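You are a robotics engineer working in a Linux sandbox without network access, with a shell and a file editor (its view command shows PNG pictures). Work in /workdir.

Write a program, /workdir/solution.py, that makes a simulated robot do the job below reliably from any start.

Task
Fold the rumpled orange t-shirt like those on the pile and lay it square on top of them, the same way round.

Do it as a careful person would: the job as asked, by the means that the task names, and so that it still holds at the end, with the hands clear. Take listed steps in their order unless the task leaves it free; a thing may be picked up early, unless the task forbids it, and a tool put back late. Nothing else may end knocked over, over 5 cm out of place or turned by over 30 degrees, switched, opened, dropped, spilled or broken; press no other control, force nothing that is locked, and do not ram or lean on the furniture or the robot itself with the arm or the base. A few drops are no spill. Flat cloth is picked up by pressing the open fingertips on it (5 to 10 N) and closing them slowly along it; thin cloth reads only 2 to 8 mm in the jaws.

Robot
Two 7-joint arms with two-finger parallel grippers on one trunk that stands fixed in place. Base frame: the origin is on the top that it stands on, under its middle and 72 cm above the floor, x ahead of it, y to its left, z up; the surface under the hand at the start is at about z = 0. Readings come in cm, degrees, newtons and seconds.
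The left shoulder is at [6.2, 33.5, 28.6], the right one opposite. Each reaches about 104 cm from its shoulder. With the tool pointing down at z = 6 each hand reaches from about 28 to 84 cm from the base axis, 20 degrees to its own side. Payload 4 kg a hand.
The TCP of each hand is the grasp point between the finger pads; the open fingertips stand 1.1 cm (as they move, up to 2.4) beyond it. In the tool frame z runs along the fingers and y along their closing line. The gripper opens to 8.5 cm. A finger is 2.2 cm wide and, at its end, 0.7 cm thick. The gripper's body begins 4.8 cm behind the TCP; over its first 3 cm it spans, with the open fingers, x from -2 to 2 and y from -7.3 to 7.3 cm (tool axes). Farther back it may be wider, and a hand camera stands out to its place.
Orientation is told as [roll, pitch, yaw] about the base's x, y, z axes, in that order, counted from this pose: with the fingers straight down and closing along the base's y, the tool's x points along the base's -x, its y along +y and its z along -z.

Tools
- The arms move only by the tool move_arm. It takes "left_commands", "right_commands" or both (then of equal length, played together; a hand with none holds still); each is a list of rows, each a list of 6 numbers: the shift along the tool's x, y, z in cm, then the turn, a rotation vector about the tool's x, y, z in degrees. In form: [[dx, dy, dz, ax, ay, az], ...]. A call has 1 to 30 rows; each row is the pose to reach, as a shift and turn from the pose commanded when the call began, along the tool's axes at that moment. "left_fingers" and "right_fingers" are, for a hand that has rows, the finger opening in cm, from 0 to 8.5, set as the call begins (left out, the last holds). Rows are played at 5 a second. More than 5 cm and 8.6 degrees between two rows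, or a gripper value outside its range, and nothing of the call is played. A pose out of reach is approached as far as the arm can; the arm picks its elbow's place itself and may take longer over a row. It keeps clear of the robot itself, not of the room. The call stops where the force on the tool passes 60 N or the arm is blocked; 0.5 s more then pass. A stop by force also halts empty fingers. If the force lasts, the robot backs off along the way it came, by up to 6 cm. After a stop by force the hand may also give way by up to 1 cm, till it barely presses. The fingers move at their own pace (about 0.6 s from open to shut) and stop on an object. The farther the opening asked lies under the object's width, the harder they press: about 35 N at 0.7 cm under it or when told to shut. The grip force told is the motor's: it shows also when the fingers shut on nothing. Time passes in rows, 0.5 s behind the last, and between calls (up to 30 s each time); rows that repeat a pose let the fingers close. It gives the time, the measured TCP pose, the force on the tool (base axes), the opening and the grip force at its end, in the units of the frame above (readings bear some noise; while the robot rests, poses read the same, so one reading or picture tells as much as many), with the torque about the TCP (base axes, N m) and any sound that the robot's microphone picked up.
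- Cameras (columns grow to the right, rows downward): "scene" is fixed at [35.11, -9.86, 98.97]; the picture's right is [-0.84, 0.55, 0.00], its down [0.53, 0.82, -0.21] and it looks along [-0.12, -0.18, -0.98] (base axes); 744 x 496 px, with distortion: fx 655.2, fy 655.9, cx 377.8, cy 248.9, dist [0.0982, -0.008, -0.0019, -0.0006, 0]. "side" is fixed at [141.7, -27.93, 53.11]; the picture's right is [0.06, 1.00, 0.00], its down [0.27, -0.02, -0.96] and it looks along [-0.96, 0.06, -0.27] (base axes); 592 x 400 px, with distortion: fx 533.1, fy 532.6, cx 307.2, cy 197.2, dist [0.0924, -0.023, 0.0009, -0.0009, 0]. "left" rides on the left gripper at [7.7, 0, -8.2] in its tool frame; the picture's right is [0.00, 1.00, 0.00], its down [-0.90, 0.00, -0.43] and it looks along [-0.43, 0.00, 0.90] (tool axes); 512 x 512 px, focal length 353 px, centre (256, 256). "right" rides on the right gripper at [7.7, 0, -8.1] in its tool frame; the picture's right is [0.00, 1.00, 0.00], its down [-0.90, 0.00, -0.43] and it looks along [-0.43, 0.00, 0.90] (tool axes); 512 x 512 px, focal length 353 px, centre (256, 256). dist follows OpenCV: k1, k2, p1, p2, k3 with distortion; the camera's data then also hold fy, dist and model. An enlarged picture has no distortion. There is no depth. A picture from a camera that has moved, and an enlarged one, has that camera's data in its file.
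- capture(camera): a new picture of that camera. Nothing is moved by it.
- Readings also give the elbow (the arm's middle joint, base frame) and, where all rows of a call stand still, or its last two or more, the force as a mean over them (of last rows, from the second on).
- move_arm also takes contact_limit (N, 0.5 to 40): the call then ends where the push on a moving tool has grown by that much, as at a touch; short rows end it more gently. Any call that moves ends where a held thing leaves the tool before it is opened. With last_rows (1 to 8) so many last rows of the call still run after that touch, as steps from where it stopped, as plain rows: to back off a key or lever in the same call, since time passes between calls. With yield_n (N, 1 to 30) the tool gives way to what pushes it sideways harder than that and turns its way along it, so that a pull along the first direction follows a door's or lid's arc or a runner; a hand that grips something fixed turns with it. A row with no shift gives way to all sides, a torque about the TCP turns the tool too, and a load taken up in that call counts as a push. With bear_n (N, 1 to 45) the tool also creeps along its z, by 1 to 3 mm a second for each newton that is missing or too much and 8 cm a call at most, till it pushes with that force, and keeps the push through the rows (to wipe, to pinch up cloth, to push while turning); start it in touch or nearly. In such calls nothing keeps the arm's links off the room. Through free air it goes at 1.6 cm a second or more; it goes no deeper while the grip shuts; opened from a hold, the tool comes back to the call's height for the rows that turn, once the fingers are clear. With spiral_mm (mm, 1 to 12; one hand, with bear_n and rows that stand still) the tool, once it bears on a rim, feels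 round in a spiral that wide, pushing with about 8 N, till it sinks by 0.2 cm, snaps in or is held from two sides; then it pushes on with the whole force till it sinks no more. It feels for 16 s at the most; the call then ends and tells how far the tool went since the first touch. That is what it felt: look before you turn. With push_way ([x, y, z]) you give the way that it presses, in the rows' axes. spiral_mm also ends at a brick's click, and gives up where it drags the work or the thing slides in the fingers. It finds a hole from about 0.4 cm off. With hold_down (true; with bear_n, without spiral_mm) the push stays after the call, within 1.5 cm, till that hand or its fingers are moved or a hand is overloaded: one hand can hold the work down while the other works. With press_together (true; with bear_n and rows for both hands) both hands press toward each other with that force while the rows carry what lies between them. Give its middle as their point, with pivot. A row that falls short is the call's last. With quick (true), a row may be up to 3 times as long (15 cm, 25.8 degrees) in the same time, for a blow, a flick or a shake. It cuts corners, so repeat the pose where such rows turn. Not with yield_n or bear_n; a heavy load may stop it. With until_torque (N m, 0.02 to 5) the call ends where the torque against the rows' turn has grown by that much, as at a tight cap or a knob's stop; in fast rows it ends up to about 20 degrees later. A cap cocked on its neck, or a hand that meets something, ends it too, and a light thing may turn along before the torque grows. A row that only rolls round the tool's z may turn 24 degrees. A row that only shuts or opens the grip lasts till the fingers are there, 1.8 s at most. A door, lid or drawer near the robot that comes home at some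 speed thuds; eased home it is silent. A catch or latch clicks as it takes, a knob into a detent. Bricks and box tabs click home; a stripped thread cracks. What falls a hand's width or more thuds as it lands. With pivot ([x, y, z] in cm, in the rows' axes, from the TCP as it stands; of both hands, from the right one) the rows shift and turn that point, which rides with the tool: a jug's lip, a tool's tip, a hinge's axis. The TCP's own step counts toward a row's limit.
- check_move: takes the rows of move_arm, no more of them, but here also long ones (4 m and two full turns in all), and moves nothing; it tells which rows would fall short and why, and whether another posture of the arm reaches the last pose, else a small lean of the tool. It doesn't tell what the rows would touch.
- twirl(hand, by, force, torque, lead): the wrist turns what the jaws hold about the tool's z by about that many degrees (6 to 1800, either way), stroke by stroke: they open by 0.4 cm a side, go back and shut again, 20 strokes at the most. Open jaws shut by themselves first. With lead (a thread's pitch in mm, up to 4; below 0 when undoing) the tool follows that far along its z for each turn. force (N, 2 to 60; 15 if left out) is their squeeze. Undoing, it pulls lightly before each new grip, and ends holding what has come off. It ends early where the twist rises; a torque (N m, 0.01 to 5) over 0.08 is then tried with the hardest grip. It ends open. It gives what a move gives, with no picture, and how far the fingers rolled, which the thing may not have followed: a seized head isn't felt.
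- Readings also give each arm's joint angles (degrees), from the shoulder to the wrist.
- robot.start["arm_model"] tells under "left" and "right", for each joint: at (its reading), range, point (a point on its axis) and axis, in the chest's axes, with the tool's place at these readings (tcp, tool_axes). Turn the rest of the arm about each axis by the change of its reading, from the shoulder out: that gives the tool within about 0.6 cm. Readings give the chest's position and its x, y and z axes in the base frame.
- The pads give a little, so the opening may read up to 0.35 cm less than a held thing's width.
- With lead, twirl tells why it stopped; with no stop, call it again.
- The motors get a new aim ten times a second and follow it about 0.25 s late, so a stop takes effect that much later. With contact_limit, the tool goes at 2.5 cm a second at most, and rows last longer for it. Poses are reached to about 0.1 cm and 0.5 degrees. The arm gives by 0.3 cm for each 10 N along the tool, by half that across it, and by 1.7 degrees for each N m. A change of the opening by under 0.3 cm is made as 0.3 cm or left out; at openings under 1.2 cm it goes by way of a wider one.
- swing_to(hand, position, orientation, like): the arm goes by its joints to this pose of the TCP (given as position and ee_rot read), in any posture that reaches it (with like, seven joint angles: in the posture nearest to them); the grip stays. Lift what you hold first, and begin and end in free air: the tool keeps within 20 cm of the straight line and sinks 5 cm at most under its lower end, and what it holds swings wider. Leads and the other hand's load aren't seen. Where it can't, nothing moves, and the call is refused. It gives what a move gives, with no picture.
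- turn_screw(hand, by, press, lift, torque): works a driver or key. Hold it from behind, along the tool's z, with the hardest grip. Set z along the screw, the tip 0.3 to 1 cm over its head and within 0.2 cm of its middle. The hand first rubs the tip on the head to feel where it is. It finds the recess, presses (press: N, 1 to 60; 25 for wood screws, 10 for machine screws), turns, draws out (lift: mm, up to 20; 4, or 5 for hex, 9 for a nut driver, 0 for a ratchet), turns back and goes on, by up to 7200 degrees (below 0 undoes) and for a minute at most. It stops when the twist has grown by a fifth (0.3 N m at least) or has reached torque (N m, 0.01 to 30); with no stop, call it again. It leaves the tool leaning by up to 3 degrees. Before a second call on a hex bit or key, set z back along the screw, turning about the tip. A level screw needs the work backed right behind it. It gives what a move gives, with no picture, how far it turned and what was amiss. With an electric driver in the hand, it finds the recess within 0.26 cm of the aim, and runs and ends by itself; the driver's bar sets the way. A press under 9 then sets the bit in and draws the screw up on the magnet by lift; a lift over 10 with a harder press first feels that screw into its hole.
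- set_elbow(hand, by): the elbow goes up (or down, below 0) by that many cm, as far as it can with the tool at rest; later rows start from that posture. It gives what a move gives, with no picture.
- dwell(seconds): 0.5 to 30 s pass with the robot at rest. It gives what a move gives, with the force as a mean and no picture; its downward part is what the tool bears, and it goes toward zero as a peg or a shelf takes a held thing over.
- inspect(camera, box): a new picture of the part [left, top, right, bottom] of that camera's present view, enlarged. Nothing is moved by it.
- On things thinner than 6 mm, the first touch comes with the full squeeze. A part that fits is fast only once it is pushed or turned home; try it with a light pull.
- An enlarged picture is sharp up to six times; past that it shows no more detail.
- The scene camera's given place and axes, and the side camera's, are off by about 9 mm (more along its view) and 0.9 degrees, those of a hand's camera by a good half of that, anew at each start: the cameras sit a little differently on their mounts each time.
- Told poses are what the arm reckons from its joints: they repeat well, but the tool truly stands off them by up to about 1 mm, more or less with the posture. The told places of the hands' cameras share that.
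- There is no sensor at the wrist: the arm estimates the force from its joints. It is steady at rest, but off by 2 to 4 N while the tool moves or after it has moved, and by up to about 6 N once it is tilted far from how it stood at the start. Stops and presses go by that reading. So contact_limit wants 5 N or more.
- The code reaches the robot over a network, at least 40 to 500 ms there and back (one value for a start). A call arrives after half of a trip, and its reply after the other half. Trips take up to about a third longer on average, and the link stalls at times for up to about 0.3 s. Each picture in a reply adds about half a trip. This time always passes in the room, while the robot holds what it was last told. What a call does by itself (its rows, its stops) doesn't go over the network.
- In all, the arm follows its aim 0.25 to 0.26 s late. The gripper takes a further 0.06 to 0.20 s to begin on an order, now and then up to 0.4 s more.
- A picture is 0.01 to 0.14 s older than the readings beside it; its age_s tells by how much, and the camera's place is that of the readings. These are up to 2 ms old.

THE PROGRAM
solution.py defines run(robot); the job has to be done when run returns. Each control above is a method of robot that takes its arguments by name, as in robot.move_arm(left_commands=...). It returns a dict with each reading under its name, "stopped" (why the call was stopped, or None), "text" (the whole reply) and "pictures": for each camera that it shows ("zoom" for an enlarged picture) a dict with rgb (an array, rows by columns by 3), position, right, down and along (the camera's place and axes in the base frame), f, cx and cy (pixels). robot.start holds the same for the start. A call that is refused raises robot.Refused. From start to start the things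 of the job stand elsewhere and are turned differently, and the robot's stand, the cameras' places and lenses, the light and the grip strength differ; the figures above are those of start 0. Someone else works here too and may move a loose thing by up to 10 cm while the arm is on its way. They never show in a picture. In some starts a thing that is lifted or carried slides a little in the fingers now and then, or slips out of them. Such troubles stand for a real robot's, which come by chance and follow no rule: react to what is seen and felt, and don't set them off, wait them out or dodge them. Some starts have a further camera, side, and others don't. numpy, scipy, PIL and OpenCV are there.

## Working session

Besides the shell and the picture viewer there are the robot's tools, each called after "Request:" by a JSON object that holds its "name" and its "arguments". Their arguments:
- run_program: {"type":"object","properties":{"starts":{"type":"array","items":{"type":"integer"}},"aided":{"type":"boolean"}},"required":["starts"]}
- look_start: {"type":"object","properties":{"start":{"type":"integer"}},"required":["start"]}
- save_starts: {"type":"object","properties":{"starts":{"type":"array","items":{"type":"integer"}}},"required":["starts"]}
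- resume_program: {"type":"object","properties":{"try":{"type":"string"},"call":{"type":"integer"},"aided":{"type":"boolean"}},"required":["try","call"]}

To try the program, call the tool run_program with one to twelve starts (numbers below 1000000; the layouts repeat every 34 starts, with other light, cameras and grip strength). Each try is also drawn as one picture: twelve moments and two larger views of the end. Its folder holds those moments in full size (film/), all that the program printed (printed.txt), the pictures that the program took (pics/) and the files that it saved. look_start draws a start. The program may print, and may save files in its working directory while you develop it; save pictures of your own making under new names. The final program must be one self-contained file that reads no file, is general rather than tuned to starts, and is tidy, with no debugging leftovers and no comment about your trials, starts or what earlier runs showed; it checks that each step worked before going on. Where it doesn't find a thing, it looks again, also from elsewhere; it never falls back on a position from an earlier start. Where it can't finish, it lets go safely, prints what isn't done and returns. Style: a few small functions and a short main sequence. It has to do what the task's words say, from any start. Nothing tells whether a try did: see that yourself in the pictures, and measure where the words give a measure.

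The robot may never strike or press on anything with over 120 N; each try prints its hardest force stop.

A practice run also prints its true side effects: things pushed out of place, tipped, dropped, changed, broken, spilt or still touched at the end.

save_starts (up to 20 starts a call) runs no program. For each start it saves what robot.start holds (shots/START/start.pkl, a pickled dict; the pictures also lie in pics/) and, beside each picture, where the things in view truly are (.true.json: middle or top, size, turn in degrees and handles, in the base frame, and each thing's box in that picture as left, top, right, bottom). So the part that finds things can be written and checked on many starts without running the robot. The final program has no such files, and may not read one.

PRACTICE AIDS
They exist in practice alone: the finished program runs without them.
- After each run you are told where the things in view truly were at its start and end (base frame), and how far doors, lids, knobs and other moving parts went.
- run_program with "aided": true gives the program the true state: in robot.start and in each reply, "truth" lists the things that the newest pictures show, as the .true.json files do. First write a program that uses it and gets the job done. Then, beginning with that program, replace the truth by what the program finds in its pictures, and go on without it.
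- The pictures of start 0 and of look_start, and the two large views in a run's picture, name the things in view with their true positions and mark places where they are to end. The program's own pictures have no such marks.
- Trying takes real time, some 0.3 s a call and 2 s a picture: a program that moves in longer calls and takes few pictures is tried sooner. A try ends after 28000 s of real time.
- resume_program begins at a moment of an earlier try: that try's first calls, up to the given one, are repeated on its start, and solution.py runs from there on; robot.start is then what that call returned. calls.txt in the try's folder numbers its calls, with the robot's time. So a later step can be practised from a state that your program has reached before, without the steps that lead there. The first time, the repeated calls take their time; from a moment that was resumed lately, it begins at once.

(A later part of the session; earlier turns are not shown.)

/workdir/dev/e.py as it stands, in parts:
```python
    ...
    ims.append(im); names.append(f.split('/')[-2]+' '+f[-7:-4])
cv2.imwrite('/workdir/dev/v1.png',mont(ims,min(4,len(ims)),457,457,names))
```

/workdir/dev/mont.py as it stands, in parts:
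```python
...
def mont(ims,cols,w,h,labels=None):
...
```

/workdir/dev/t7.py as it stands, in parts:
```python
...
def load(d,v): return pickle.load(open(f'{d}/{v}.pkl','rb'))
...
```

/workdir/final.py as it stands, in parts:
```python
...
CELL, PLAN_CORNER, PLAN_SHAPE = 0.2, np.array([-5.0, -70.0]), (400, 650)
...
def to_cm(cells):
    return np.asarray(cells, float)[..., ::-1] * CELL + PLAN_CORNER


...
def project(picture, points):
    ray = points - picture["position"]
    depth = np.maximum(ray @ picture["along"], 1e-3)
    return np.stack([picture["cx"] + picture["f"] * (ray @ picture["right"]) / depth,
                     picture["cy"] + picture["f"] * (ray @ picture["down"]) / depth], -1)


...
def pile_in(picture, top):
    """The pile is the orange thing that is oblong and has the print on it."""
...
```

Request:
{"name": "run_program", "arguments": {"starts": [1023,1026,1030,1033,1034,1035,1038,1039,1041,1043,1044,1046]}}

```text
start 1023: the program ran to its end; ended at 1288 s after 511 calls; force stops 1, the hardest at 77 N; side effects: none; picture: runs/027_start1023/film.png
truly, at the start (base frame, cm): orange t-shirt middle [26.9, -13.9, 3.3], its own corners (two of the hem, then the upper outer ends) [[30.9, -10.6, 3.5], [31.0, -13.1, 0.1], [24.9, -17.4, 0.1], [28.7, -2.0, 1.1]], the middle of its top edge [21.2, -11.1, 0.2], 18% lying open; folded orange t-shirt middle [37.0, 32.3, 3.1], turned 91.0 degrees; folded orange t-shirt middle [36.2, 31.8, 1.0], turned 89.0 degrees
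truly, at the end (base frame, cm): orange t-shirt middle [37.2, 32.4, 5.5], its own corners (two of the hem, then the upper outer ends) [[27.7, 24.2, 4.7], [28.6, 39.0, 5.4], [30.0, 33.2, 5.2], [32.5, 31.7, 4.6]], the middle of its top edge [25.1, 31.9, 4.0], 28% lying open; wiring chart middle [5.1, -70.0, 13.3], turned 90.0 degrees; folded orange t-shirt middle [37.1, 32.3, 3.1], turned 91.0 degrees
Trying again: a move ended early: stopped in row 10 (right hand): the force on the tool passed its limit at 77 N (the readings are from after the stop) (hand on the other arm); the commanded pose is now the measured one.
The shirt lies folded on the pile.

start 1026: the program ran to its end; ended at 817 s after 321 calls; force stops 0; side effects: none; picture: runs/027_start1026/film.png
truly, at the start (base frame, cm): orange t-shirt middle [31.0, -18.9, 3.3], its own corners (two of the hem, then the upper outer ends) [[32.9, -14.1, 3.5], [34.2, -16.2, 0.1], [31.0, -23.0, 0.1], [26.8, -7.7, 1.1]], the middle of its top edge [24.7, -19.3, 0.2], 18% lying open
truly, at the end (base frame, cm): orange t-shirt middle [37.2, 31.8, 5.6], its own corners (two of the hem, then the upper outer ends) [[26.0, 24.0, 4.6], [27.9, 39.8, 4.8], [33.4, 28.9, 4.6], [31.7, 33.9, 6.1]], the middle of its top edge [24.9, 32.7, 4.1], 28% lying open; wiring chart middle [5.1, -70.0, 13.3], turned 90.0 degrees; folded orange t-shirt middle [37.0, 32.3, 3.1], turned 91.0 degrees
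Trying again: the shirt does not fall open.
The shirt lies folded on the pile.

start 1030: the program ran to its end; ended at 591 s after 229 calls; force stops 0; side effects: none; picture: runs/027_start1030/film.png
truly, at the start (base frame, cm): orange t-shirt middle [30.7, -16.3, 3.3], its own corners (two of the hem, then the upper outer ends) [[31.8, -11.3, 3.5], [33.4, -13.1, 0.1], [31.3, -20.3, 0.1], [24.7, -5.9, 1.1]], the middle of its top edge [24.6, -17.7, 0.2], 17% lying open; wiring chart middle [5.1, -75.0, 13.3], turned 90.0 degrees
truly, at the end (base frame, cm): orange t-shirt middle [36.5, 26.7, 5.6], its own corners (two of the hem, then the upper outer ends) [[26.2, 21.2, 4.3], [29.2, 34.4, 5.5], [31.9, 25.3, 4.7], [29.8, 29.1, 6.3]], the middle of its top edge [25.0, 25.7, 3.8], 27% lying open; wiring chart middle [5.1, -75.0, 13.3], turned 90.0 degrees; folded orange t-shirt middle [37.1, 27.3, 3.1], turned 91.0 degrees
The shirt lies folded on the pile.

start 1033: the program ran to its end; ended at 818 s after 327 calls; force stops 0; side effects: none; picture: runs/027_start1033/film.png
truly, at the start (base frame, cm): orange t-shirt middle [36.6, -16.1, 3.3], its own corners (two of the hem, then the upper outer ends) [[39.4, -11.8, 3.5], [40.2, -14.1, 0.1], [35.8, -20.1, 0.1], [34.6, -4.3, 1.1]], the middle of its top edge [30.3, -15.3, 0.2], 18% lying open
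truly, at the end (base frame, cm): orange t-shirt middle [37.4, 32.5, 5.7], its own corners (two of the hem, then the upper outer ends) [[27.3, 24.5, 5.2], [27.4, 41.4, 4.3], [31.2, 32.2, 6.2], [31.8, 34.1, 6.4]], the middle of its top edge [25.1, 30.6, 3.9], 28% lying open; wiring chart middle [5.1, -70.0, 13.3], turned 90.0 degrees; folded orange t-shirt middle [37.0, 32.3, 3.1], turned 91.0 degrees
The shirt lies folded on the pile.

start 1034: the program ran to its end; ended at 1804 s after 1095 calls; force stops 0; side effects: club tee on the floor; picture: runs/027_start1034/film.png
truly, at the start (base frame, cm): orange t-shirt middle [32.8, -14.6, 3.3], its own corners (two of the hem, then the upper outer ends) [[36.8, -11.4, 3.5], [36.9, -13.9, 0.1], [30.6, -18.0, 0.1], [34.9, -2.8, 1.1]], the middle of its top edge [27.2, -11.7, 0.2], 18% lying open
truly, at the end (base frame, cm): orange t-shirt middle [62.1, 23.2, -69.6], its own corners (two of the hem, then the upper outer ends) [[58.6, 27.8, -71.8], [55.3, 15.4, -71.9], [56.4, 21.2, -71.9], [74.6, 42.2, -71.8]], the middle of its top edge [53.8, 30.4, -69.0], 25% lying open; folded orange t-shirt middle [37.2, 32.7, 3.1], turned 92.0 degrees; folded orange t-shirt middle [36.3, 32.2, 1.0], turned 89.0 degrees; thumb nut middle [27.5, 50.2, 1.2], turned -90.0 degrees; red spacer middle [22.5, 50.2, 2.1], turned 90.0 degrees; thumb nut middle [27.5, 54.2, 1.2], turned -90.0 degrees; arm parts board middle [36.8, 56.2, 1.1], turned 90.0 degrees; red spacer middle [22.5, 54.2, 2.1], turned 90.0 degrees; orange motor arm middle [38.9, 56.6, 3.5], turned 90.0 degrees; blue motor arm middle [33.1, 56.6, 3.5], turned 90.0 degrees; blue motor arm middle [44.7, 56.6, 3.5], turned 90.0 degrees; thumb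 nut middle [27.5, 58.2, 1.2], turned -90.0 degrees; red spacer middle [22.5, 58.2, 2.1], turned 90.0 degrees; orange motor arm middle [50.5, 56.6, 3.5], turned 90.0 degrees; thumb nut middle [27.5, 62.2, 1.2], turned -90.0 degrees; red spacer middle [22.5, 62.2, 2.1], turned 90.0 degrees
th in the left hand.
Trying again: no cloth in the left hand.
Trying again: no cloth in the left hand.
Trying again: no cloth in the left hand.
Trying again: no cloth in the left hand.
Trying again: no cloth in the left hand.
Trying again: no cloth in the left hand.
Trying again: no cloth in the left hand.
Trying again: no cloth in the left hand.
Trying again: no cloth in the left hand.
Trying again: no cloth in the left hand.
Trying again: no cloth in the left hand.
Trying again: no cloth in the left hand.
Trying again: no cloth in the left hand.
Trying again: no cloth in the left hand.
Trying again: no cloth in the left hand.
Trying again: no cloth in the left hand.
Trying again: no cloth in the left hand.
Trying again: no cloth in the left hand.
Trying again: no cloth in the left hand.
Trying again: no cloth in the left hand.
Trying again: no cloth in the left hand.
Trying again: no cloth in the left hand.
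Trying again: no cloth in the left hand.
Trying again: no cloth in the left hand.
Trying again: no cloth in the left hand.
Trying again: no cloth in the left hand.
Trying again: no cloth in the left hand.
Trying again: no cloth in the left hand.
Trying again: no cloth in the left hand.
Trying again: no cloth in the left hand.
Trying again: no cloth in the left hand.
Trying again: no cloth in the left hand.
Trying again: no cloth in the left hand.
Trying again: no cloth in the left hand.
Trying again: no cloth in the left hand.
Trying again: no cloth in the left hand.
Trying again: no cloth in the left hand.
Trying again: no cloth in the left hand.
Trying again: no cloth in the left hand.
Trying again: no cloth in the left hand.
Trying again: no cloth in the left hand.
Trying again: no cloth in the left hand.
Trying again: no cloth in the left hand.
Trying again: no cloth in the left hand.
Trying again: no cloth in the left hand.
Trying again: no cloth in the left hand.
Trying again: no cloth in the left hand.
Trying again: no cloth in the left hand.
Trying again: no cloth in the left hand.
Trying again: no cloth in the left hand.
Trying again: no cloth in the left hand.
Trying again: no cloth in the left hand.
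Trying again: no cloth in the left hand.
Trying again: no cloth in the left hand.
Trying again: no cloth in the left hand.
Trying again: no cloth in the left hand.
Trying again: no cloth in the left hand.
Trying again: no cloth in the left hand.
Trying again: no cloth in the left hand.
Not done: the shirt does not lie neatly folded on the pile.

start 1035: the program ran to its end; ended at 509 s after 201 calls; force stops 0; side effects: none; picture: runs/027_start1035/film.png
truly, at the start (base frame, cm): orange t-shirt middle [21.1, -7.9, 3.3], its own corners (two of the hem, then the upper outer ends) [[25.3, -4.9, 3.5], [25.2, -7.4, 0.1], [18.9, -11.3, 0.1], [23.6, 3.8, 1.1]], the middle of its top edge [15.6, -4.8, 0.2], 17% lying open
truly, at the end (base frame, cm): orange t-shirt middle [27.1, 32.2, 5.5], its own corners (two of the hem, then the upper outer ends) [[17.3, 24.8, 5.3], [17.8, 36.7, 5.0], [22.5, 29.7, 5.1], [22.7, 35.5, 6.8]], the middle of its top edge [15.2, 31.6, 4.1], 27% lying open; folded orange t-shirt middle [27.1, 32.3, 3.1], turned 91.0 degrees
Trying again: the trailing end of the shirt is not in view.
The shirt lies folded on the pile.

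start 1038: the program ran to its end; ended at 433 s after 181 calls; force stops 0; side effects: none; picture: runs/027_start1038/film.png
truly, at the start (base frame, cm): orange t-shirt middle [30.1, -27.4, 3.3], its own corners (two of the hem, then the upper outer ends) [[33.5, -23.5, 3.5], [34.0, -25.9, 0.1], [28.7, -31.2, 0.1], [29.9, -15.4, 1.1]], the middle of its top edge [24.1, -25.6, 0.2], 18% lying open; folded orange t-shirt middle [37.0, 22.3, 3.1], turned 91.0 degrees; folded orange t-shirt middle [36.2, 21.8, 1.0], turned 89.0 degrees
truly, at the end (base frame, cm): orange t-shirt middle [36.9, 22.1, 5.5], its own corners (two of the hem, then the upper outer ends) [[26.8, 15.6, 4.5], [28.4, 30.3, 4.3], [32.1, 19.8, 5.0], [30.5, 23.0, 5.5]], the middle of its top edge [24.8, 21.9, 4.0], 28% lying open; folded orange t-shirt middle [37.1, 22.3, 3.1], turned 91.0 degrees; wiring chart middle [5.1, -80.0, 13.3], turned 90.0 degrees
The shirt lies folded on the pile.

start 1039: the program ran to its end; ended at 788 s after 291 calls; force stops 0; side effects: none; picture: runs/027_start1039/film.png
truly, at the start (base frame, cm): orange t-shirt middle [25.2, -13.7, 3.3], its own corners (two of the hem, then the upper outer ends) [[27.2, -9.0, 3.5], [28.4, -11.1, 0.1], [25.1, -17.8, 0.1], [21.2, -2.4, 1.1]], the middle of its top edge [18.9, -14.0, 0.2], 18% lying open
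truly, at the end (base frame, cm): orange t-shirt middle [26.9, 32.3, 5.6], its own corners (two of the hem, then the upper outer ends) [[15.1, 26.9, 4.2], [17.1, 38.6, 4.9], [20.7, 30.5, 4.7], [21.6, 36.6, 7.3]], the middle of its top edge [14.9, 31.9, 4.1], 27% lying open; folded orange t-shirt middle [27.0, 32.3, 3.1], turned 91.0 degrees
Trying again: a move ended early: out of reach.
Trying again: the trailing end of the shirt is not in view.
Trying again: the trailing end of the shirt is not in view.
The shirt lies folded on the pile.

start 1041: the program ran to its end; ended at 1783 s after 621 calls; force stops 0; side effects: none; picture: runs/027_start1041/film.png
truly, at the start (base frame, cm): orange t-shirt middle [27.3, -7.4, 3.3], its own corners (two of the hem, then the upper outer ends) [[31.0, -3.7, 3.5], [31.3, -6.2, 0.1], [25.6, -11.1, 0.1], [27.9, 4.6, 1.1]], the middle of its top edge [21.4, -5.2, 0.2], 18% lying open; folded orange t-shirt middle [37.0, 32.3, 3.1], turned 91.0 degrees
truly, at the end (base frame, cm): orange t-shirt middle [32.2, 31.9, 5.7], its own corners (two of the hem, then the upper outer ends) [[26.4, 29.9, 4.3], [24.9, 33.7, 4.5], [25.0, 28.1, 5.0], [25.7, 35.2, 5.9]], the middle of its top edge [17.8, 31.5, 4.3], 29% lying open; wiring chart middle [5.1, -70.0, 13.3], turned 90.0 degrees; folded orange t-shirt middle [28.6, 31.9, 3.1], turned 92.0 degrees
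Trying again: the trailing end of the shirt is not in view.
Trying again: the trailing end of the shirt is not in view.
Trying again: the trailing end of the shirt is not in view.
The shirt lies folded on the pile.

start 1043: the program ran to its end; ended at 390 s after 163 calls; force stops 0; side effects: none; picture: runs/027_start1043/film.png
truly, at the start (base frame, cm): orange t-shirt middle [29.9, -9.7, 3.3], its own corners (two of the hem, then the upper outer ends) [[32.0, -5.0, 3.5], [33.2, -7.2, 0.1], [29.5, -13.7, 0.1], [26.3, 1.8, 1.1]], the middle of its top edge [23.5, -9.6, 0.2], 17% lying open
truly, at the end (base frame, cm): orange t-shirt middle [37.4, 32.4, 5.5], its own corners (two of the hem, then the upper outer ends) [[26.6, 26.3, 4.7], [28.1, 38.1, 5.5], [31.1, 29.9, 4.8], [32.4, 34.7, 5.4]], the middle of its top edge [25.0, 31.8, 4.0], 28% lying open; wiring chart middle [5.1, -70.0, 13.3], turned 90.0 degrees; folded orange t-shirt middle [37.0, 32.3, 3.1], turned 91.0 degrees
The shirt lies folded on the pile.

start 1044: the program ran to its end; ended at 404 s after 161 calls; force stops 0; side effects: none; picture: runs/027_start1044/film.png
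truly, at the start (base frame, cm): orange t-shirt middle [32.6, -7.2, 3.3], its own corners (two of the hem, then the upper outer ends) [[35.8, -3.1, 3.5], [36.4, -5.5, 0.1], [31.3, -11.0, 0.1], [31.8, 4.8, 1.1]], the middle of its top edge [26.4, -5.6, 0.2], 18% lying open; folded orange t-shirt middle [37.0, 32.3, 3.1], turned 91.0 degrees
truly, at the end (base frame, cm): orange t-shirt middle [37.4, 32.2, 5.9], its own corners (two of the hem, then the upper outer ends) [[28.1, 26.4, 4.5], [27.9, 38.5, 4.8], [33.8, 29.3, 6.5], [31.5, 33.1, 6.3]], the middle of its top edge [25.1, 30.4, 4.2], 26% lying open; wiring chart middle [5.1, -70.0, 13.3], turned 90.0 degrees; folded orange t-shirt middle [37.1, 32.3, 3.1], turned 91.0 degrees
The shirt lies folded on the pile.

start 1046: the program ran to its end; ended at 1466 s after 597 calls; force stops 0; side effects: none; picture: runs/027_start1046/film.png
truly, at the start (base frame, cm): orange t-shirt middle [23.3, -29.5, 3.3], its own corners (two of the hem, then the upper outer ends) [[23.9, -24.4, 3.5], [25.7, -26.1, 0.1], [24.3, -33.5, 0.1], [16.4, -19.7, 1.1]], the middle of its top edge [17.3, -31.5, 0.2], 17% lying open; folded orange t-shirt middle [32.0, 17.3, 3.1], turned 91.0 degrees
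truly, at the end (base frame, cm): orange t-shirt middle [31.7, 16.9, 5.5], its own corners (two of the hem, then the upper outer ends) [[21.7, 9.6, 5.4], [22.5, 23.0, 4.7], [27.4, 15.3, 4.7], [26.0, 18.3, 6.4]], the middle of its top edge [19.5, 17.9, 3.4], 27% lying open; folded orange t-shirt middle [32.0, 17.3, 3.1], turned 91.0 degrees
Trying again: a move ended early: out of reach.
The shirt lies folded on the pile.
```

```bash
cd /workdir; for d in runs/027_*; do echo $d $(stat -c %y $d/pics/000_left.png | cut -c12-19) $(stat -c %y $d/film.png | cut -c12-19) $(ls $d/pics | grep -c png) $(tail -1 $d/calls.txt); done; ls runs/027_start1034/pics | tr '\n' ' ' | cut -c1-900; cat dev/zoom.py dev/mont.py
```

```text
runs/027_start1023 00:00:00 00:00:00 64 510 1288.2 s capture
runs/027_start1026 00:00:00 00:00:00 42 321 817.2 s capture
runs/027_start1030 00:00:00 00:00:00 31 229 590.9 s capture
runs/027_start1033 00:00:00 00:00:00 45 327 817.5 s capture
runs/027_start1034 00:00:00 00:00:00 335 1095 1803.9 s move_arm
runs/027_start1035 00:00:00 00:00:00 30 201 509.3 s capture
runs/027_start1038 00:00:00 00:00:00 30 181 433.4 s capture
runs/027_start1039 00:00:00 00:00:00 41 291 787.7 s capture
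runs/027_start1041 00:00:00 00:00:00 78 621 1783.0 s capture
runs/027_start1043 00:00:00 00:00:00 26 163 389.9 s capture
runs/027_start1044 00:00:00 00:00:00 25 161 403.5 s capture
runs/027_start1046 00:00:00 00:00:00 67 597 1465.5 s capture
000_left.json 000_left.png 000_right.json 000_right.png 000_scene.json 000_scene.png 000_side.json 000_side.png 006_left.json 006_left.png 009_left.json 009_left.png 011_left.json 011_left.png 013_left.json 013_left.png 016_left.json 016_left.png 018_left.json 018_left.png 021_left.json 021_left.png 034_left.json 034_left.png 056_right.json 056_right.png 071_left.json 071_left.png 090_right.json 090_right.png 095_left.json 095_left.png 097_left.json 097_left.png 1001_left.json 1001_left.png 1003_left.json 1003_left.png 1005_left.json 1005_left.png 1007_left.json 1007_left.png 100_left.json 100_left.png 1015_left.json 1015_left.png 1017_left.json 1017_left.png 1020_left.json 1020_left.png 1022_left.json 1022_left.png 1024_left.json 1024_left.png 102_left.json 102_left.png 1032_left.json 1032_left.png 1034_left.json 1034_left.png 1036_left.json 1036_left.png 1038_left.json 1038_left.png 10
import sys,pickle,numpy as np,cv2,os
sys.path.insert(0,'/workdir/dev')
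from mont import mont
def zoom(f,x0,x1,y0,y1,px=0.08,z=0.4,grid=True):
    pic,t=pickle.load(open(f,'rb'))
    X,Y=np.meshgrid(np.arange(x0,x1,px),np.arange(y0,y1,px),indexing='ij')
    d=np.dstack([X,Y,np.full_like(X,z)])-pic['position'];w=d@pic['along']
    im=cv2.remap(pic['rgb'],(pic['cx']-.5+pic['f']*(d@pic['right'])/w).astype('f4'),(pic['cy']-.5+pic['f']*(d@pic['down'])/w).astype('f4'),cv2.INTER_CUBIC)[...,::-1].copy()
    if grid:
      for x in range(int(np.ceil(x0/5))*5,int(x1),5):
        cv2.putText(im,str(x),(0,int((x-x0)/px)+4),0,.4,(255,255,255),1)
        for y in range(int(np.ceil(y0/5))*5,int(y1),5):
            cv2.circle(im,(int((y-y0)/px),int((x-x0)/px)),1,(255,255,255),-1)
      for y in range(int(np.ceil(y0/5))*5,int(y1),5): cv2.putText(im,str(y),(int((y-y0)/px)-8,im.shape[0]-4),0,.4,(255,255,255),1)
    if t:
        for c in t['own_corners']+[t['neck']]: cv2.circle(im,(int((c[1]-y0)/px),int((c[0]-x0)/px)),3,(255,255,0),-1)
    return im
import cv2,numpy as np,sys
def mont(ims,cols,w,h,labels=None):
    rows=(len(ims)+cols-1)//cols
    M=np.zeros((rows*h,cols*w,3),np.uint8)
    for i,im in enumerate(ims):
        if im is None: continue
        s=min(w/im.shape[1],h/im.shape[0])
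        r=cv2.resize(im,(int(im.shape[1]*s),int(im.shape[0]*s)),interpolation=cv2.INTER_AREA)
        if labels: cv2.putText(r,str(labels[i]),(4,18),0,0.55,(0,255,255),2)
        M[(i//cols)*h:(i//cols)*h+r.shape[0],(i%cols)*w:(i%cols)*w+r.shape[1]]=r
    return M
```

View /workdir/runs/027_start1034/film.png

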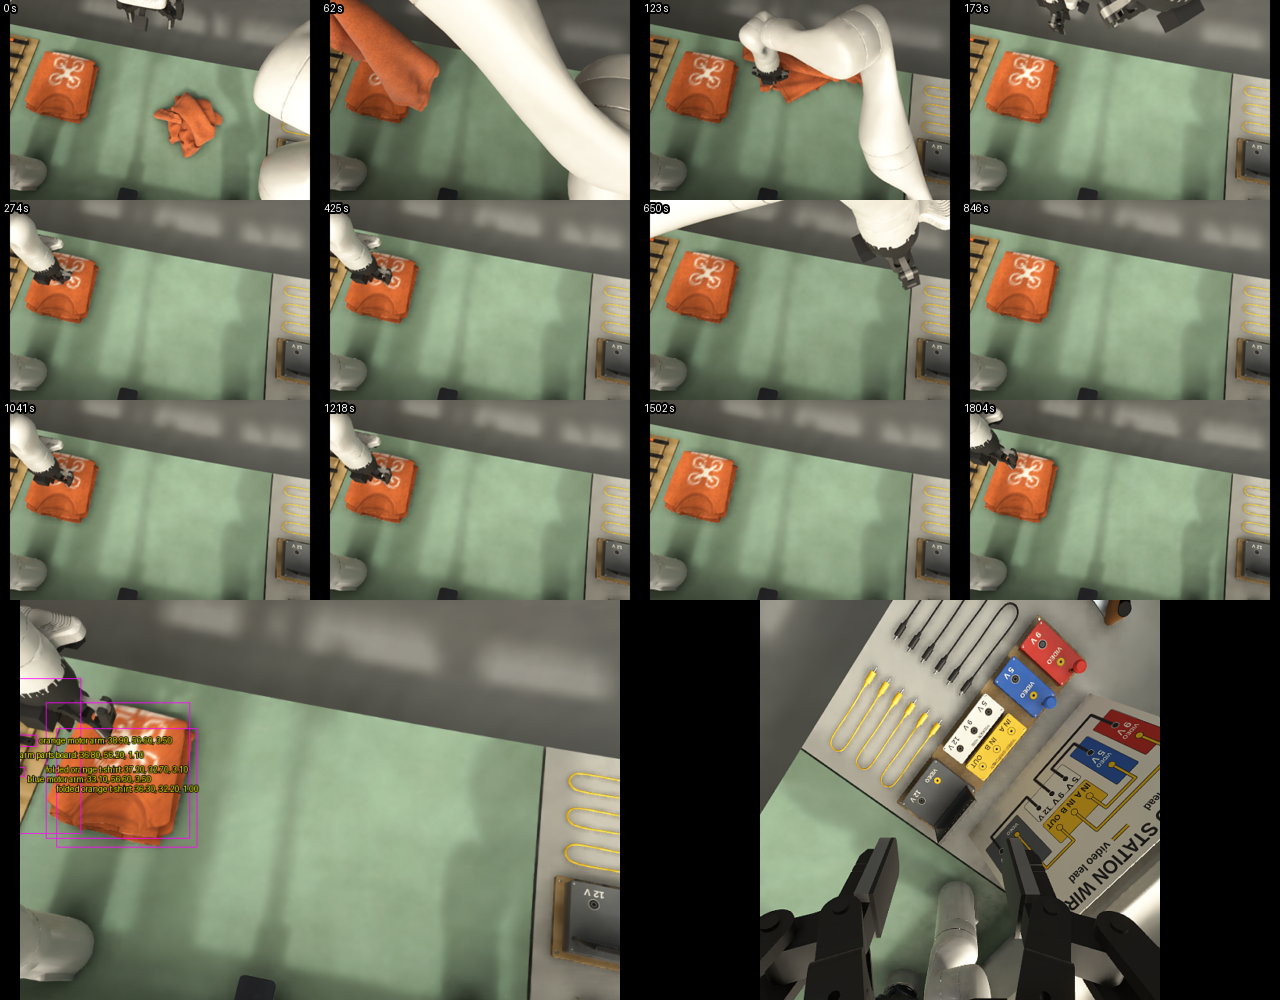

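```bash
cd /workdir && cat > dev/p.py <<'E'
#!/usr/bin/env python3
# p.py run start [first last [cols w]] : plans of the pictures of a plain run (skips pile looks)
import sys,glob,json,os,numpy as np,cv2
sys.path.insert(0,'/workdir'); sys.path.insert(0,'/workdir/dev')
from final import *
from mont import mont
np.set_printoptions(precision=1,suppress=True,linewidth=200)
def pics(run,start):
    d=f'/workdir/runs/{int(run):03d}_start{start}'
    caps=[l.split() for l in open(d+'/calls.txt') if 'capture' in l]
    fs=sorted([f for f in glob.glob(d+'/pics/*.png') if not os.path.basename(f).startswith('000_')],key=lambda f:int(os.path.basename(f).split('_')[0]))
    out=[]
    for f,c in zip(fs,caps):
        p={k:(np.array(v) if isinstance(v,list) else v) for k,v in json.load(open(f[:-3]+'json')).items()}
        p['rgb']=cv2.imread(f)[...,::-1].copy(); p['call']=int(c[0]); p['t']=float(c[1]); p['hand']=f.split('_')[-1][:-4]; out.append(p)
    return out
def ortho(p,z=.4):
    ground=to_cm(np.dstack(np.indices(PLAN_SHAPE)[::-1])); px=project(p,np.dstack([ground,np.full(PLAN_SHAPE,z)]))-.5
    return cv2.remap(p['rgb'],px.astype('f4'),None,cv2.INTER_LINEAR)[...,::-1].copy()
if __name__=='__main__':
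    a=sys.argv[1:]; P=pics(a[0],a[1]); lo,hi=(float(a[2]),float(a[3])) if len(a)>2 else (0,9999)
    cols,w=(int(a[4]),int(a[5])) if len(a)>4 else (6,320)
    py=P[2]['position'][1]; ims=[];names=[]
    for i,p in enumerate(P):
        if i<5 or not lo<=p['t']<=hi: continue
        if p['hand']=='left' and abs(p['position'][1]-py)<4 and p['position'][2]>54 and not os.environ.get('ALL'): continue
        ims.append(ortho(p)[50:365,70:600]); names.append('%s c%d %ds'%(p['hand'][0],p['call'],p['t']))
    cv2.imwrite('/workdir/dev/v.png',mont(ims,cols,w,int(w*315/530),names))
E
python3 dev/p.py 27 1034 0 230 4 480; sed -n 14,80p runs/027_start1034/calls.txt | awk '{printf "%s:%s:%s ",$1,$2,substr($4,1,1)}'; echo; head -5 runs/027_start1034/printed.txt; ls runs/027_start1034/film
```

```text
14:37.0:c 15:39.8:m 16:40.1:c 17:44.7:m 18:49.8:m 19:53.0:m 20:55.9:m 21:57.1:m 22:62.4:m 23:67.2:m 24:71.7:m 25:71.9:c 26:75.2:m 27:77.7:m 28:80.3:m 29:81.2:m 30:84.1:m 31:85.5:m 32:86.9:m 33:88.2:m 34:89.6:m 35:91.0:m 36:92.3:m 37:93.6:m 38:99.2:m 39:101.4:m 40:102.9:m 41:105.8:m 42:106.1:c 43:107.9:m 44:110.2:m 45:114.7:m 46:117.8:m 47:120.4:m 48:123.1:m 49:124.1:m 50:129.8:m 51:133.9:m 52:138.5:m 53:138.7:c 54:141.8:m 55:144.4:m 56:146.1:m 57:147.1:m 58:149.2:m 59:150.6:m 60:151.9:m 61:153.2:m 62:154.6:m 63:155.9:m 64:157.3:m 65:162.8:m 66:164.6:m 67:165.9:m 68:168.9:m 69:169.2:c 70:171.3:m 71:172.6:m 72:176.4:m 73:176.7:c 74:179.5:m 75:179.7:c 76:181.8:m 77:182.0:c 78:185.1:m 79:185.3:c 80:187.0:m 
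Trying again: the shirt is not in view.
Trying again: no cloth in the left hand.
Trying again: no cloth in the left hand.
Trying again: no cloth in the left hand.
Trying again: no cloth in the left hand.
00_0s.png
01_62s.png
02_123s.png
03_173s.png
04_274s.png
05_425s.png
06_650s.png
07_846s.png
08_1041s.png
09_1218s.png
10_1502s.png
11_1804s.png
```

View /workdir/dev/v.png

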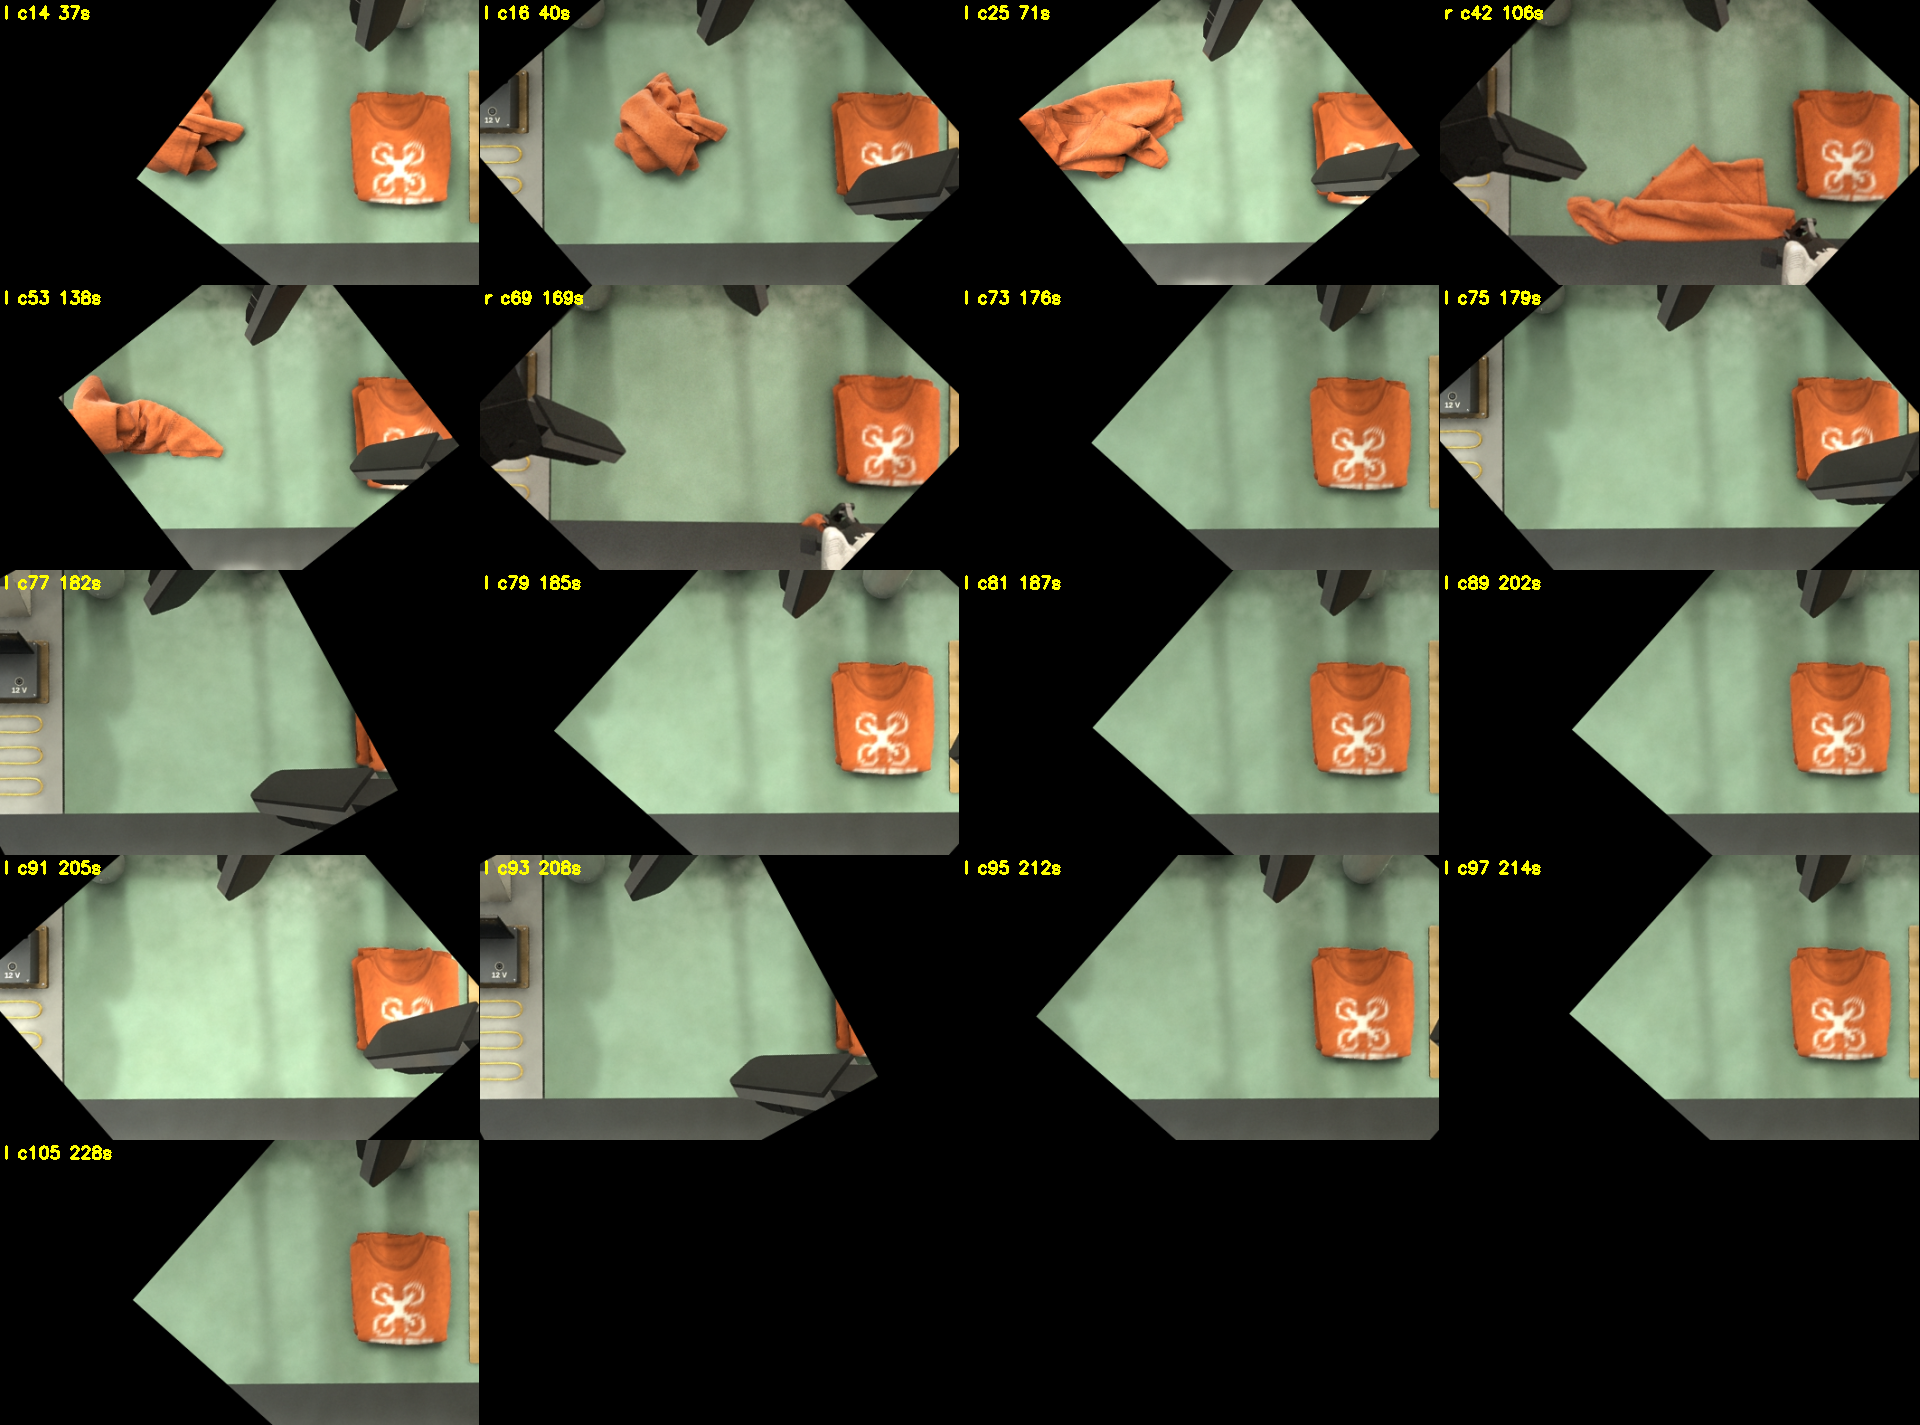

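View /workdir/runs/027_start1041/film.png

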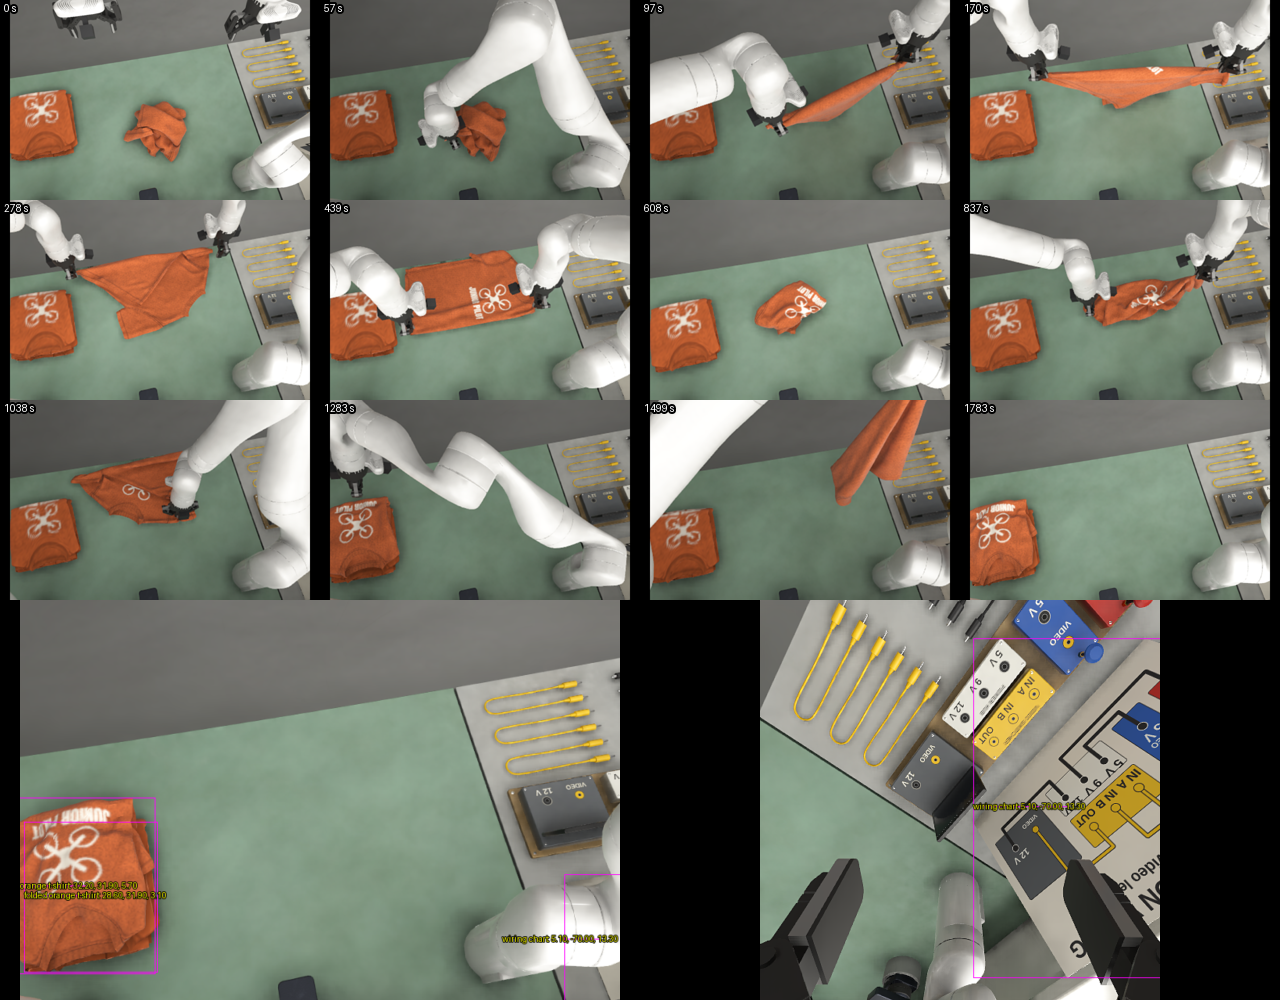

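```bash
cd /workdir && ALL=1 python3 dev/p.py 27 1041 0 2000 9 220
```

```text
(no output)
```

View /workdir/dev/v.png

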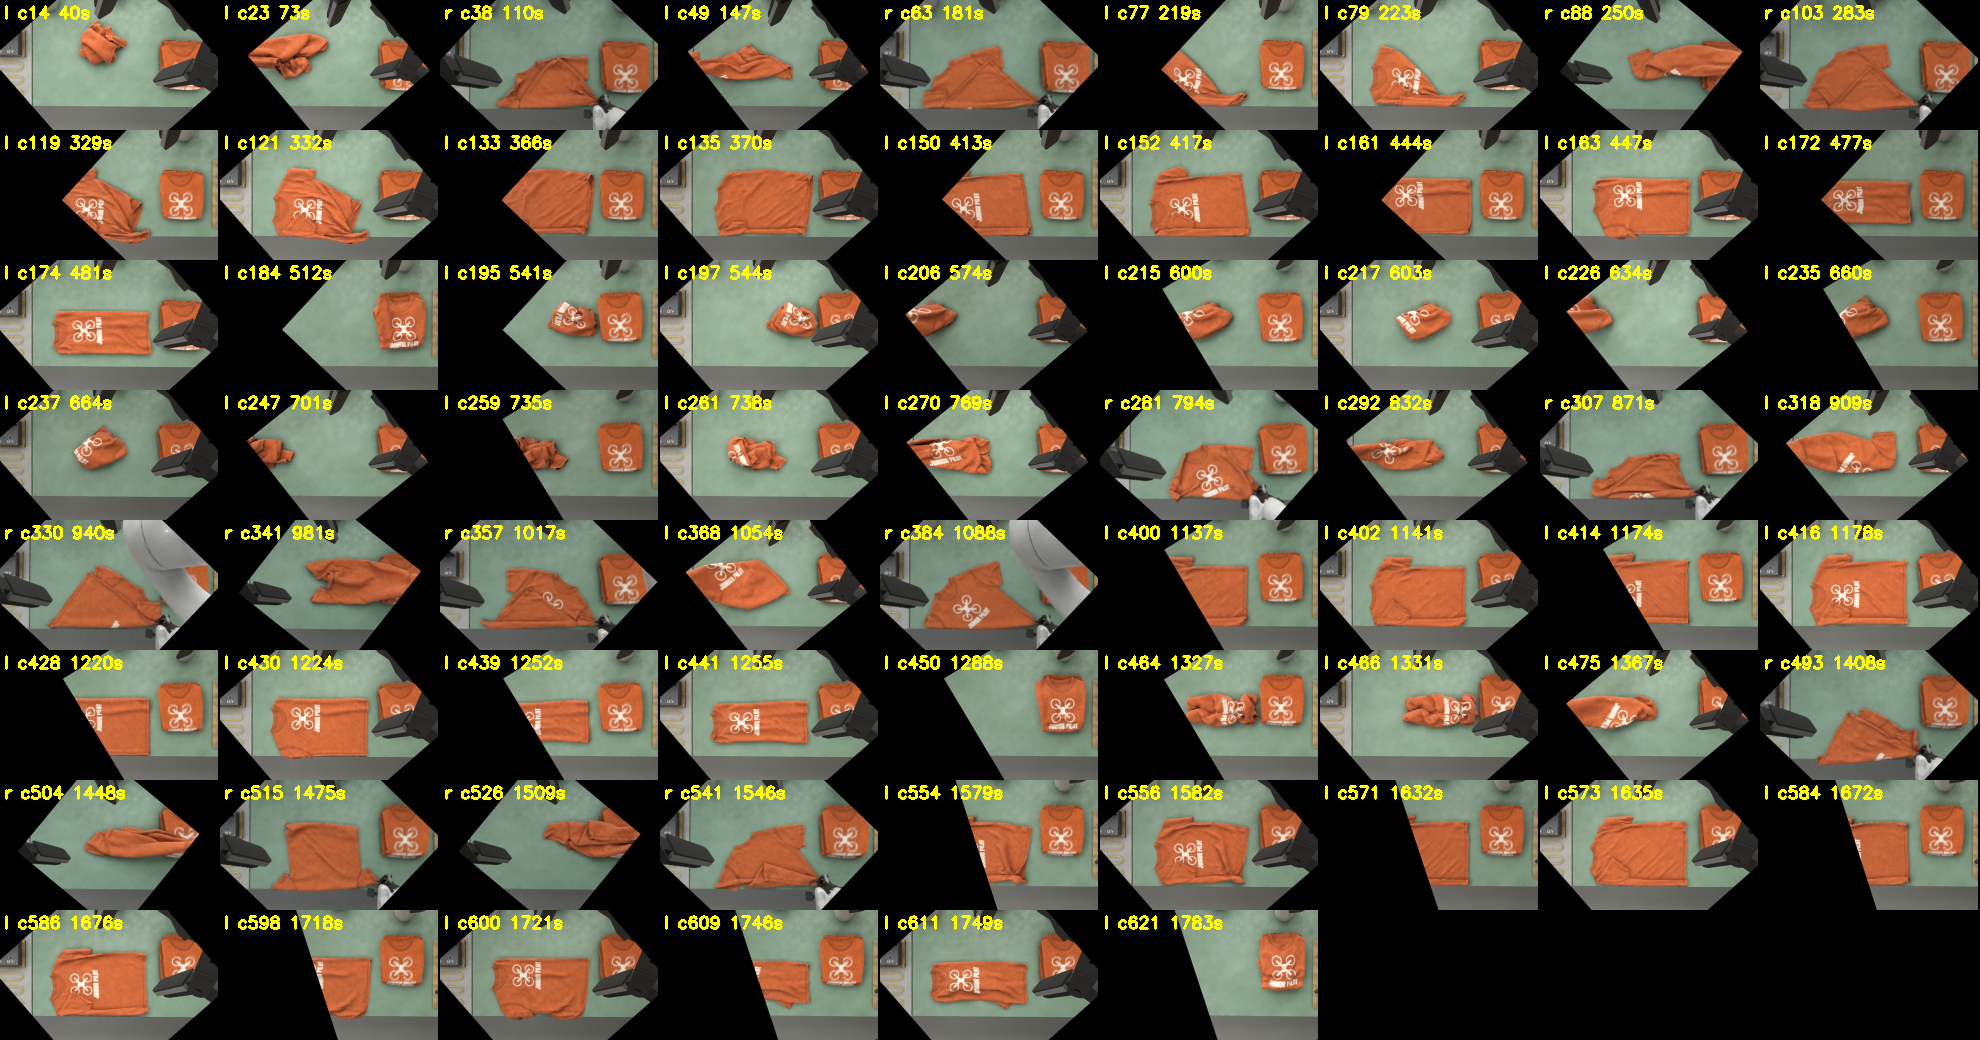

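```bash
cd /workdir && cat > dev/q.py <<'E'
import sys; sys.path.insert(0,'/workdir/dev')
from p import *
for st in sys.argv[2:]:
    P=pics(sys.argv[1],st); out=[]
    for i,p in enumerate(P):
        if i<4 or p['hand']!='left' or p['position'][2]<50 or p['position'][1]<10: continue
        f=pile_in(p,4.05)
        out.append('%ds:'%p['t']+('-' if f is None else '%.1f,%.1f,%d(%.1fx%.1f)'%(*f.origin,f.angle,*f.size)))
    print(st,' '.join(out))
E
python3 dev/q.py 27 1041 1023 1046 1026 1033 1030
cat > dev/k.py <<'E'
# k.py run start:call ... : zoom of pile looks
import sys; sys.path.insert(0,'/workdir/dev')
from p import *
def zoomp(p,c,z=5.5,px=.07,r=18):
    X,Y=np.meshgrid(np.arange(c[0]-r,c[0]+r,px),np.arange(c[1]-r,c[1]+r,px),indexing='ij')
    return cv2.remap(p['rgb'],(project(p,np.dstack([X,Y,np.full_like(X,z)]))-.5).astype('f4'),None,cv2.INTER_CUBIC)[...,::-1].copy()
if __name__=='__main__':
  ims=[];names=[]
  for a in sys.argv[2:]:
    st,c=a.split(':'); P=pics(sys.argv[1],st); i=len(P)-1 if c=='e' else [p['call'] for p in P].index(int(c))
    f=None
    for q in P[i-1::-1]:
        if q['hand']=='left' and q['position'][2]>50 and q['position'][1]>10:
            f=pile_in(q,4.05)
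            if f: break
    px=.07; im=zoomp(P[i],f.origin)
    for m,col in((0,(255,255,0)),(2.5,(255,0,0))):
        q=(np.array([[1,1],[1,-1],[-1,-1],[-1,1]])*[12.2+m,10.75+m]@f.axes+18)/px; cv2.polylines(im,[q[:,::-1].astype('i4')],True,col,1)
    ims.append(im); names.append(a)
  cv2.imwrite('/workdir/dev/v1.png',mont(ims,min(4,len(ims)),460,460,names))
E
python3 dev/k.py 27 1041:172 1041:184 1041:195 1041:450 1041:464 1041:609 1041:621
```

```text
1041 37s:36.1,32.4,180(22.2x20.4) 219s:36.2,32.5,180(22.4x20.2) 329s:36.2,32.4,180(22.4x20.4) 366s:36.1,32.4,180(22.2x20.4) 413s:36.2,32.4,180(22.4x20.4) 444s:36.2,32.5,180(22.4x20.2) 477s:36.1,32.5,180(22.2x20.2) 512s:- 541s:32.8,31.8,184(23.0x20.3) 600s:32.6,32.0,184(23.0x20.2) 660s:32.6,32.0,184(23.0x20.2) 735s:32.5,32.0,184(22.9x20.2) 1137s:32.6,31.9,183(22.8x20.3) 1174s:32.5,31.9,183(22.6x20.4) 1220s:32.6,32.0,184(23.0x20.2) 1252s:32.6,32.0,184(23.0x20.2) 1288s:- 1327s:29.3,32.3,180(23.4x20.2) 1579s:29.4,32.6,181(23.4x20.2) 1632s:29.2,32.5,180(23.2x20.2) 1672s:29.2,32.5,180(23.2x20.2) 1718s:29.2,32.5,180(23.2x20.2) 1746s:29.2,32.5,180(23.2x20.2) 1783s:29.7,32.3,180(27.0x21.8)
1023 30s:37.3,32.2,179(22.1x20.5) 35s:36.5,32.0,180(22.2x20.4) 130s:36.5,31.9,180(22.2x20.2) 375s:36.5,32.0,180(22.2x20.4) 541s:36.5,31.9,180(22.2x20.2) 587s:36.5,32.0,180(22.2x20.4) 623s:36.5,32.0,180(22.2x20.4) 666s:36.5,31.9,180(22.2x20.2) 693s:36.5,31.9,180(22.2x20.2) 861s:36.5,31.9,180(22.2x20.2) 900s:36.5,31.9,180(22.2x20.2) 938s:36.5,31.9,180(22.2x20.2) 988s:36.5,31.9,180(22.2x20.2) 1152s:36.5,32.0,180(22.2x20.4) 1196s:36.5,31.9,179(22.1x20.5) 1228s:36.5,31.9,180(22.2x20.2) 1256s:36.5,31.9,180(22.2x20.2) 1288s:-
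1046 33s:31.4,17.7,180(22.8x20.6) 193s:31.3,17.7,180(22.6x20.6) 221s:31.3,17.7,180(22.6x20.6) 254s:31.3,17.7,180(22.6x20.6) 291s:31.3,17.7,180(22.6x20.6) 450s:31.3,17.7,180(22.6x20.6) 629s:31.3,17.7,180(22.6x20.6) 966s:- 1131s:31.3,17.7,180(22.6x20.6) 1304s:31.3,17.7,180(22.6x20.6) 1334s:31.3,17.7,180(22.6x20.6) 1368s:31.3,17.7,180(22.6x20.6) 1404s:31.3,17.7,180(22.6x20.6) 1432s:31.3,17.7,180(22.6x20.6) 1465s:30.5,17.2,178(24.9x22.7)
1026 33s:36.6,32.1,180(22.8x20.6) 142s:36.7,32.1,180(22.6x20.6) 468s:36.7,32.1,180(22.6x20.6) 637s:36.8,32.1,180(22.8x20.6) 674s:36.8,32.2,180(22.8x20.8) 722s:36.7,32.1,180(22.6x20.6) 753s:36.8,32.2,180(22.8x20.8) 784s:36.8,32.2,180(22.8x20.8) 817s:36.0,31.9,181(24.8x23.3)
1033 32s:36.9,32.7,180(23.0x21.0) 193s:36.8,32.7,179(23.1x21.1) 221s:36.8,32.6,179(23.1x21.3) 248s:36.8,32.5,180(23.2x21.0) 348s:36.8,32.6,179(23.1x21.3) 384s:36.8,32.6,180(23.2x21.2) 430s:36.8,32.5,179(23.1x21.3) 461s:36.8,32.6,180(23.2x21.2) 685s:36.8,32.6,180(23.2x21.2) 719s:36.7,32.5,180(23.0x21.0) 760s:36.8,32.6,179(23.1x21.3) 786s:36.8,32.5,179(23.1x21.3) 817s:-
1030 31s:36.6,26.8,180(22.4x20.4) 134s:36.7,26.8,179(22.4x20.7) 487s:36.6,27.0,180(22.4x20.4) 530s:36.8,27.0,180(22.4x20.4) 558s:36.7,26.9,179(22.5x20.5) 590s:36.2,26.1,181(24.4x23.3)
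```

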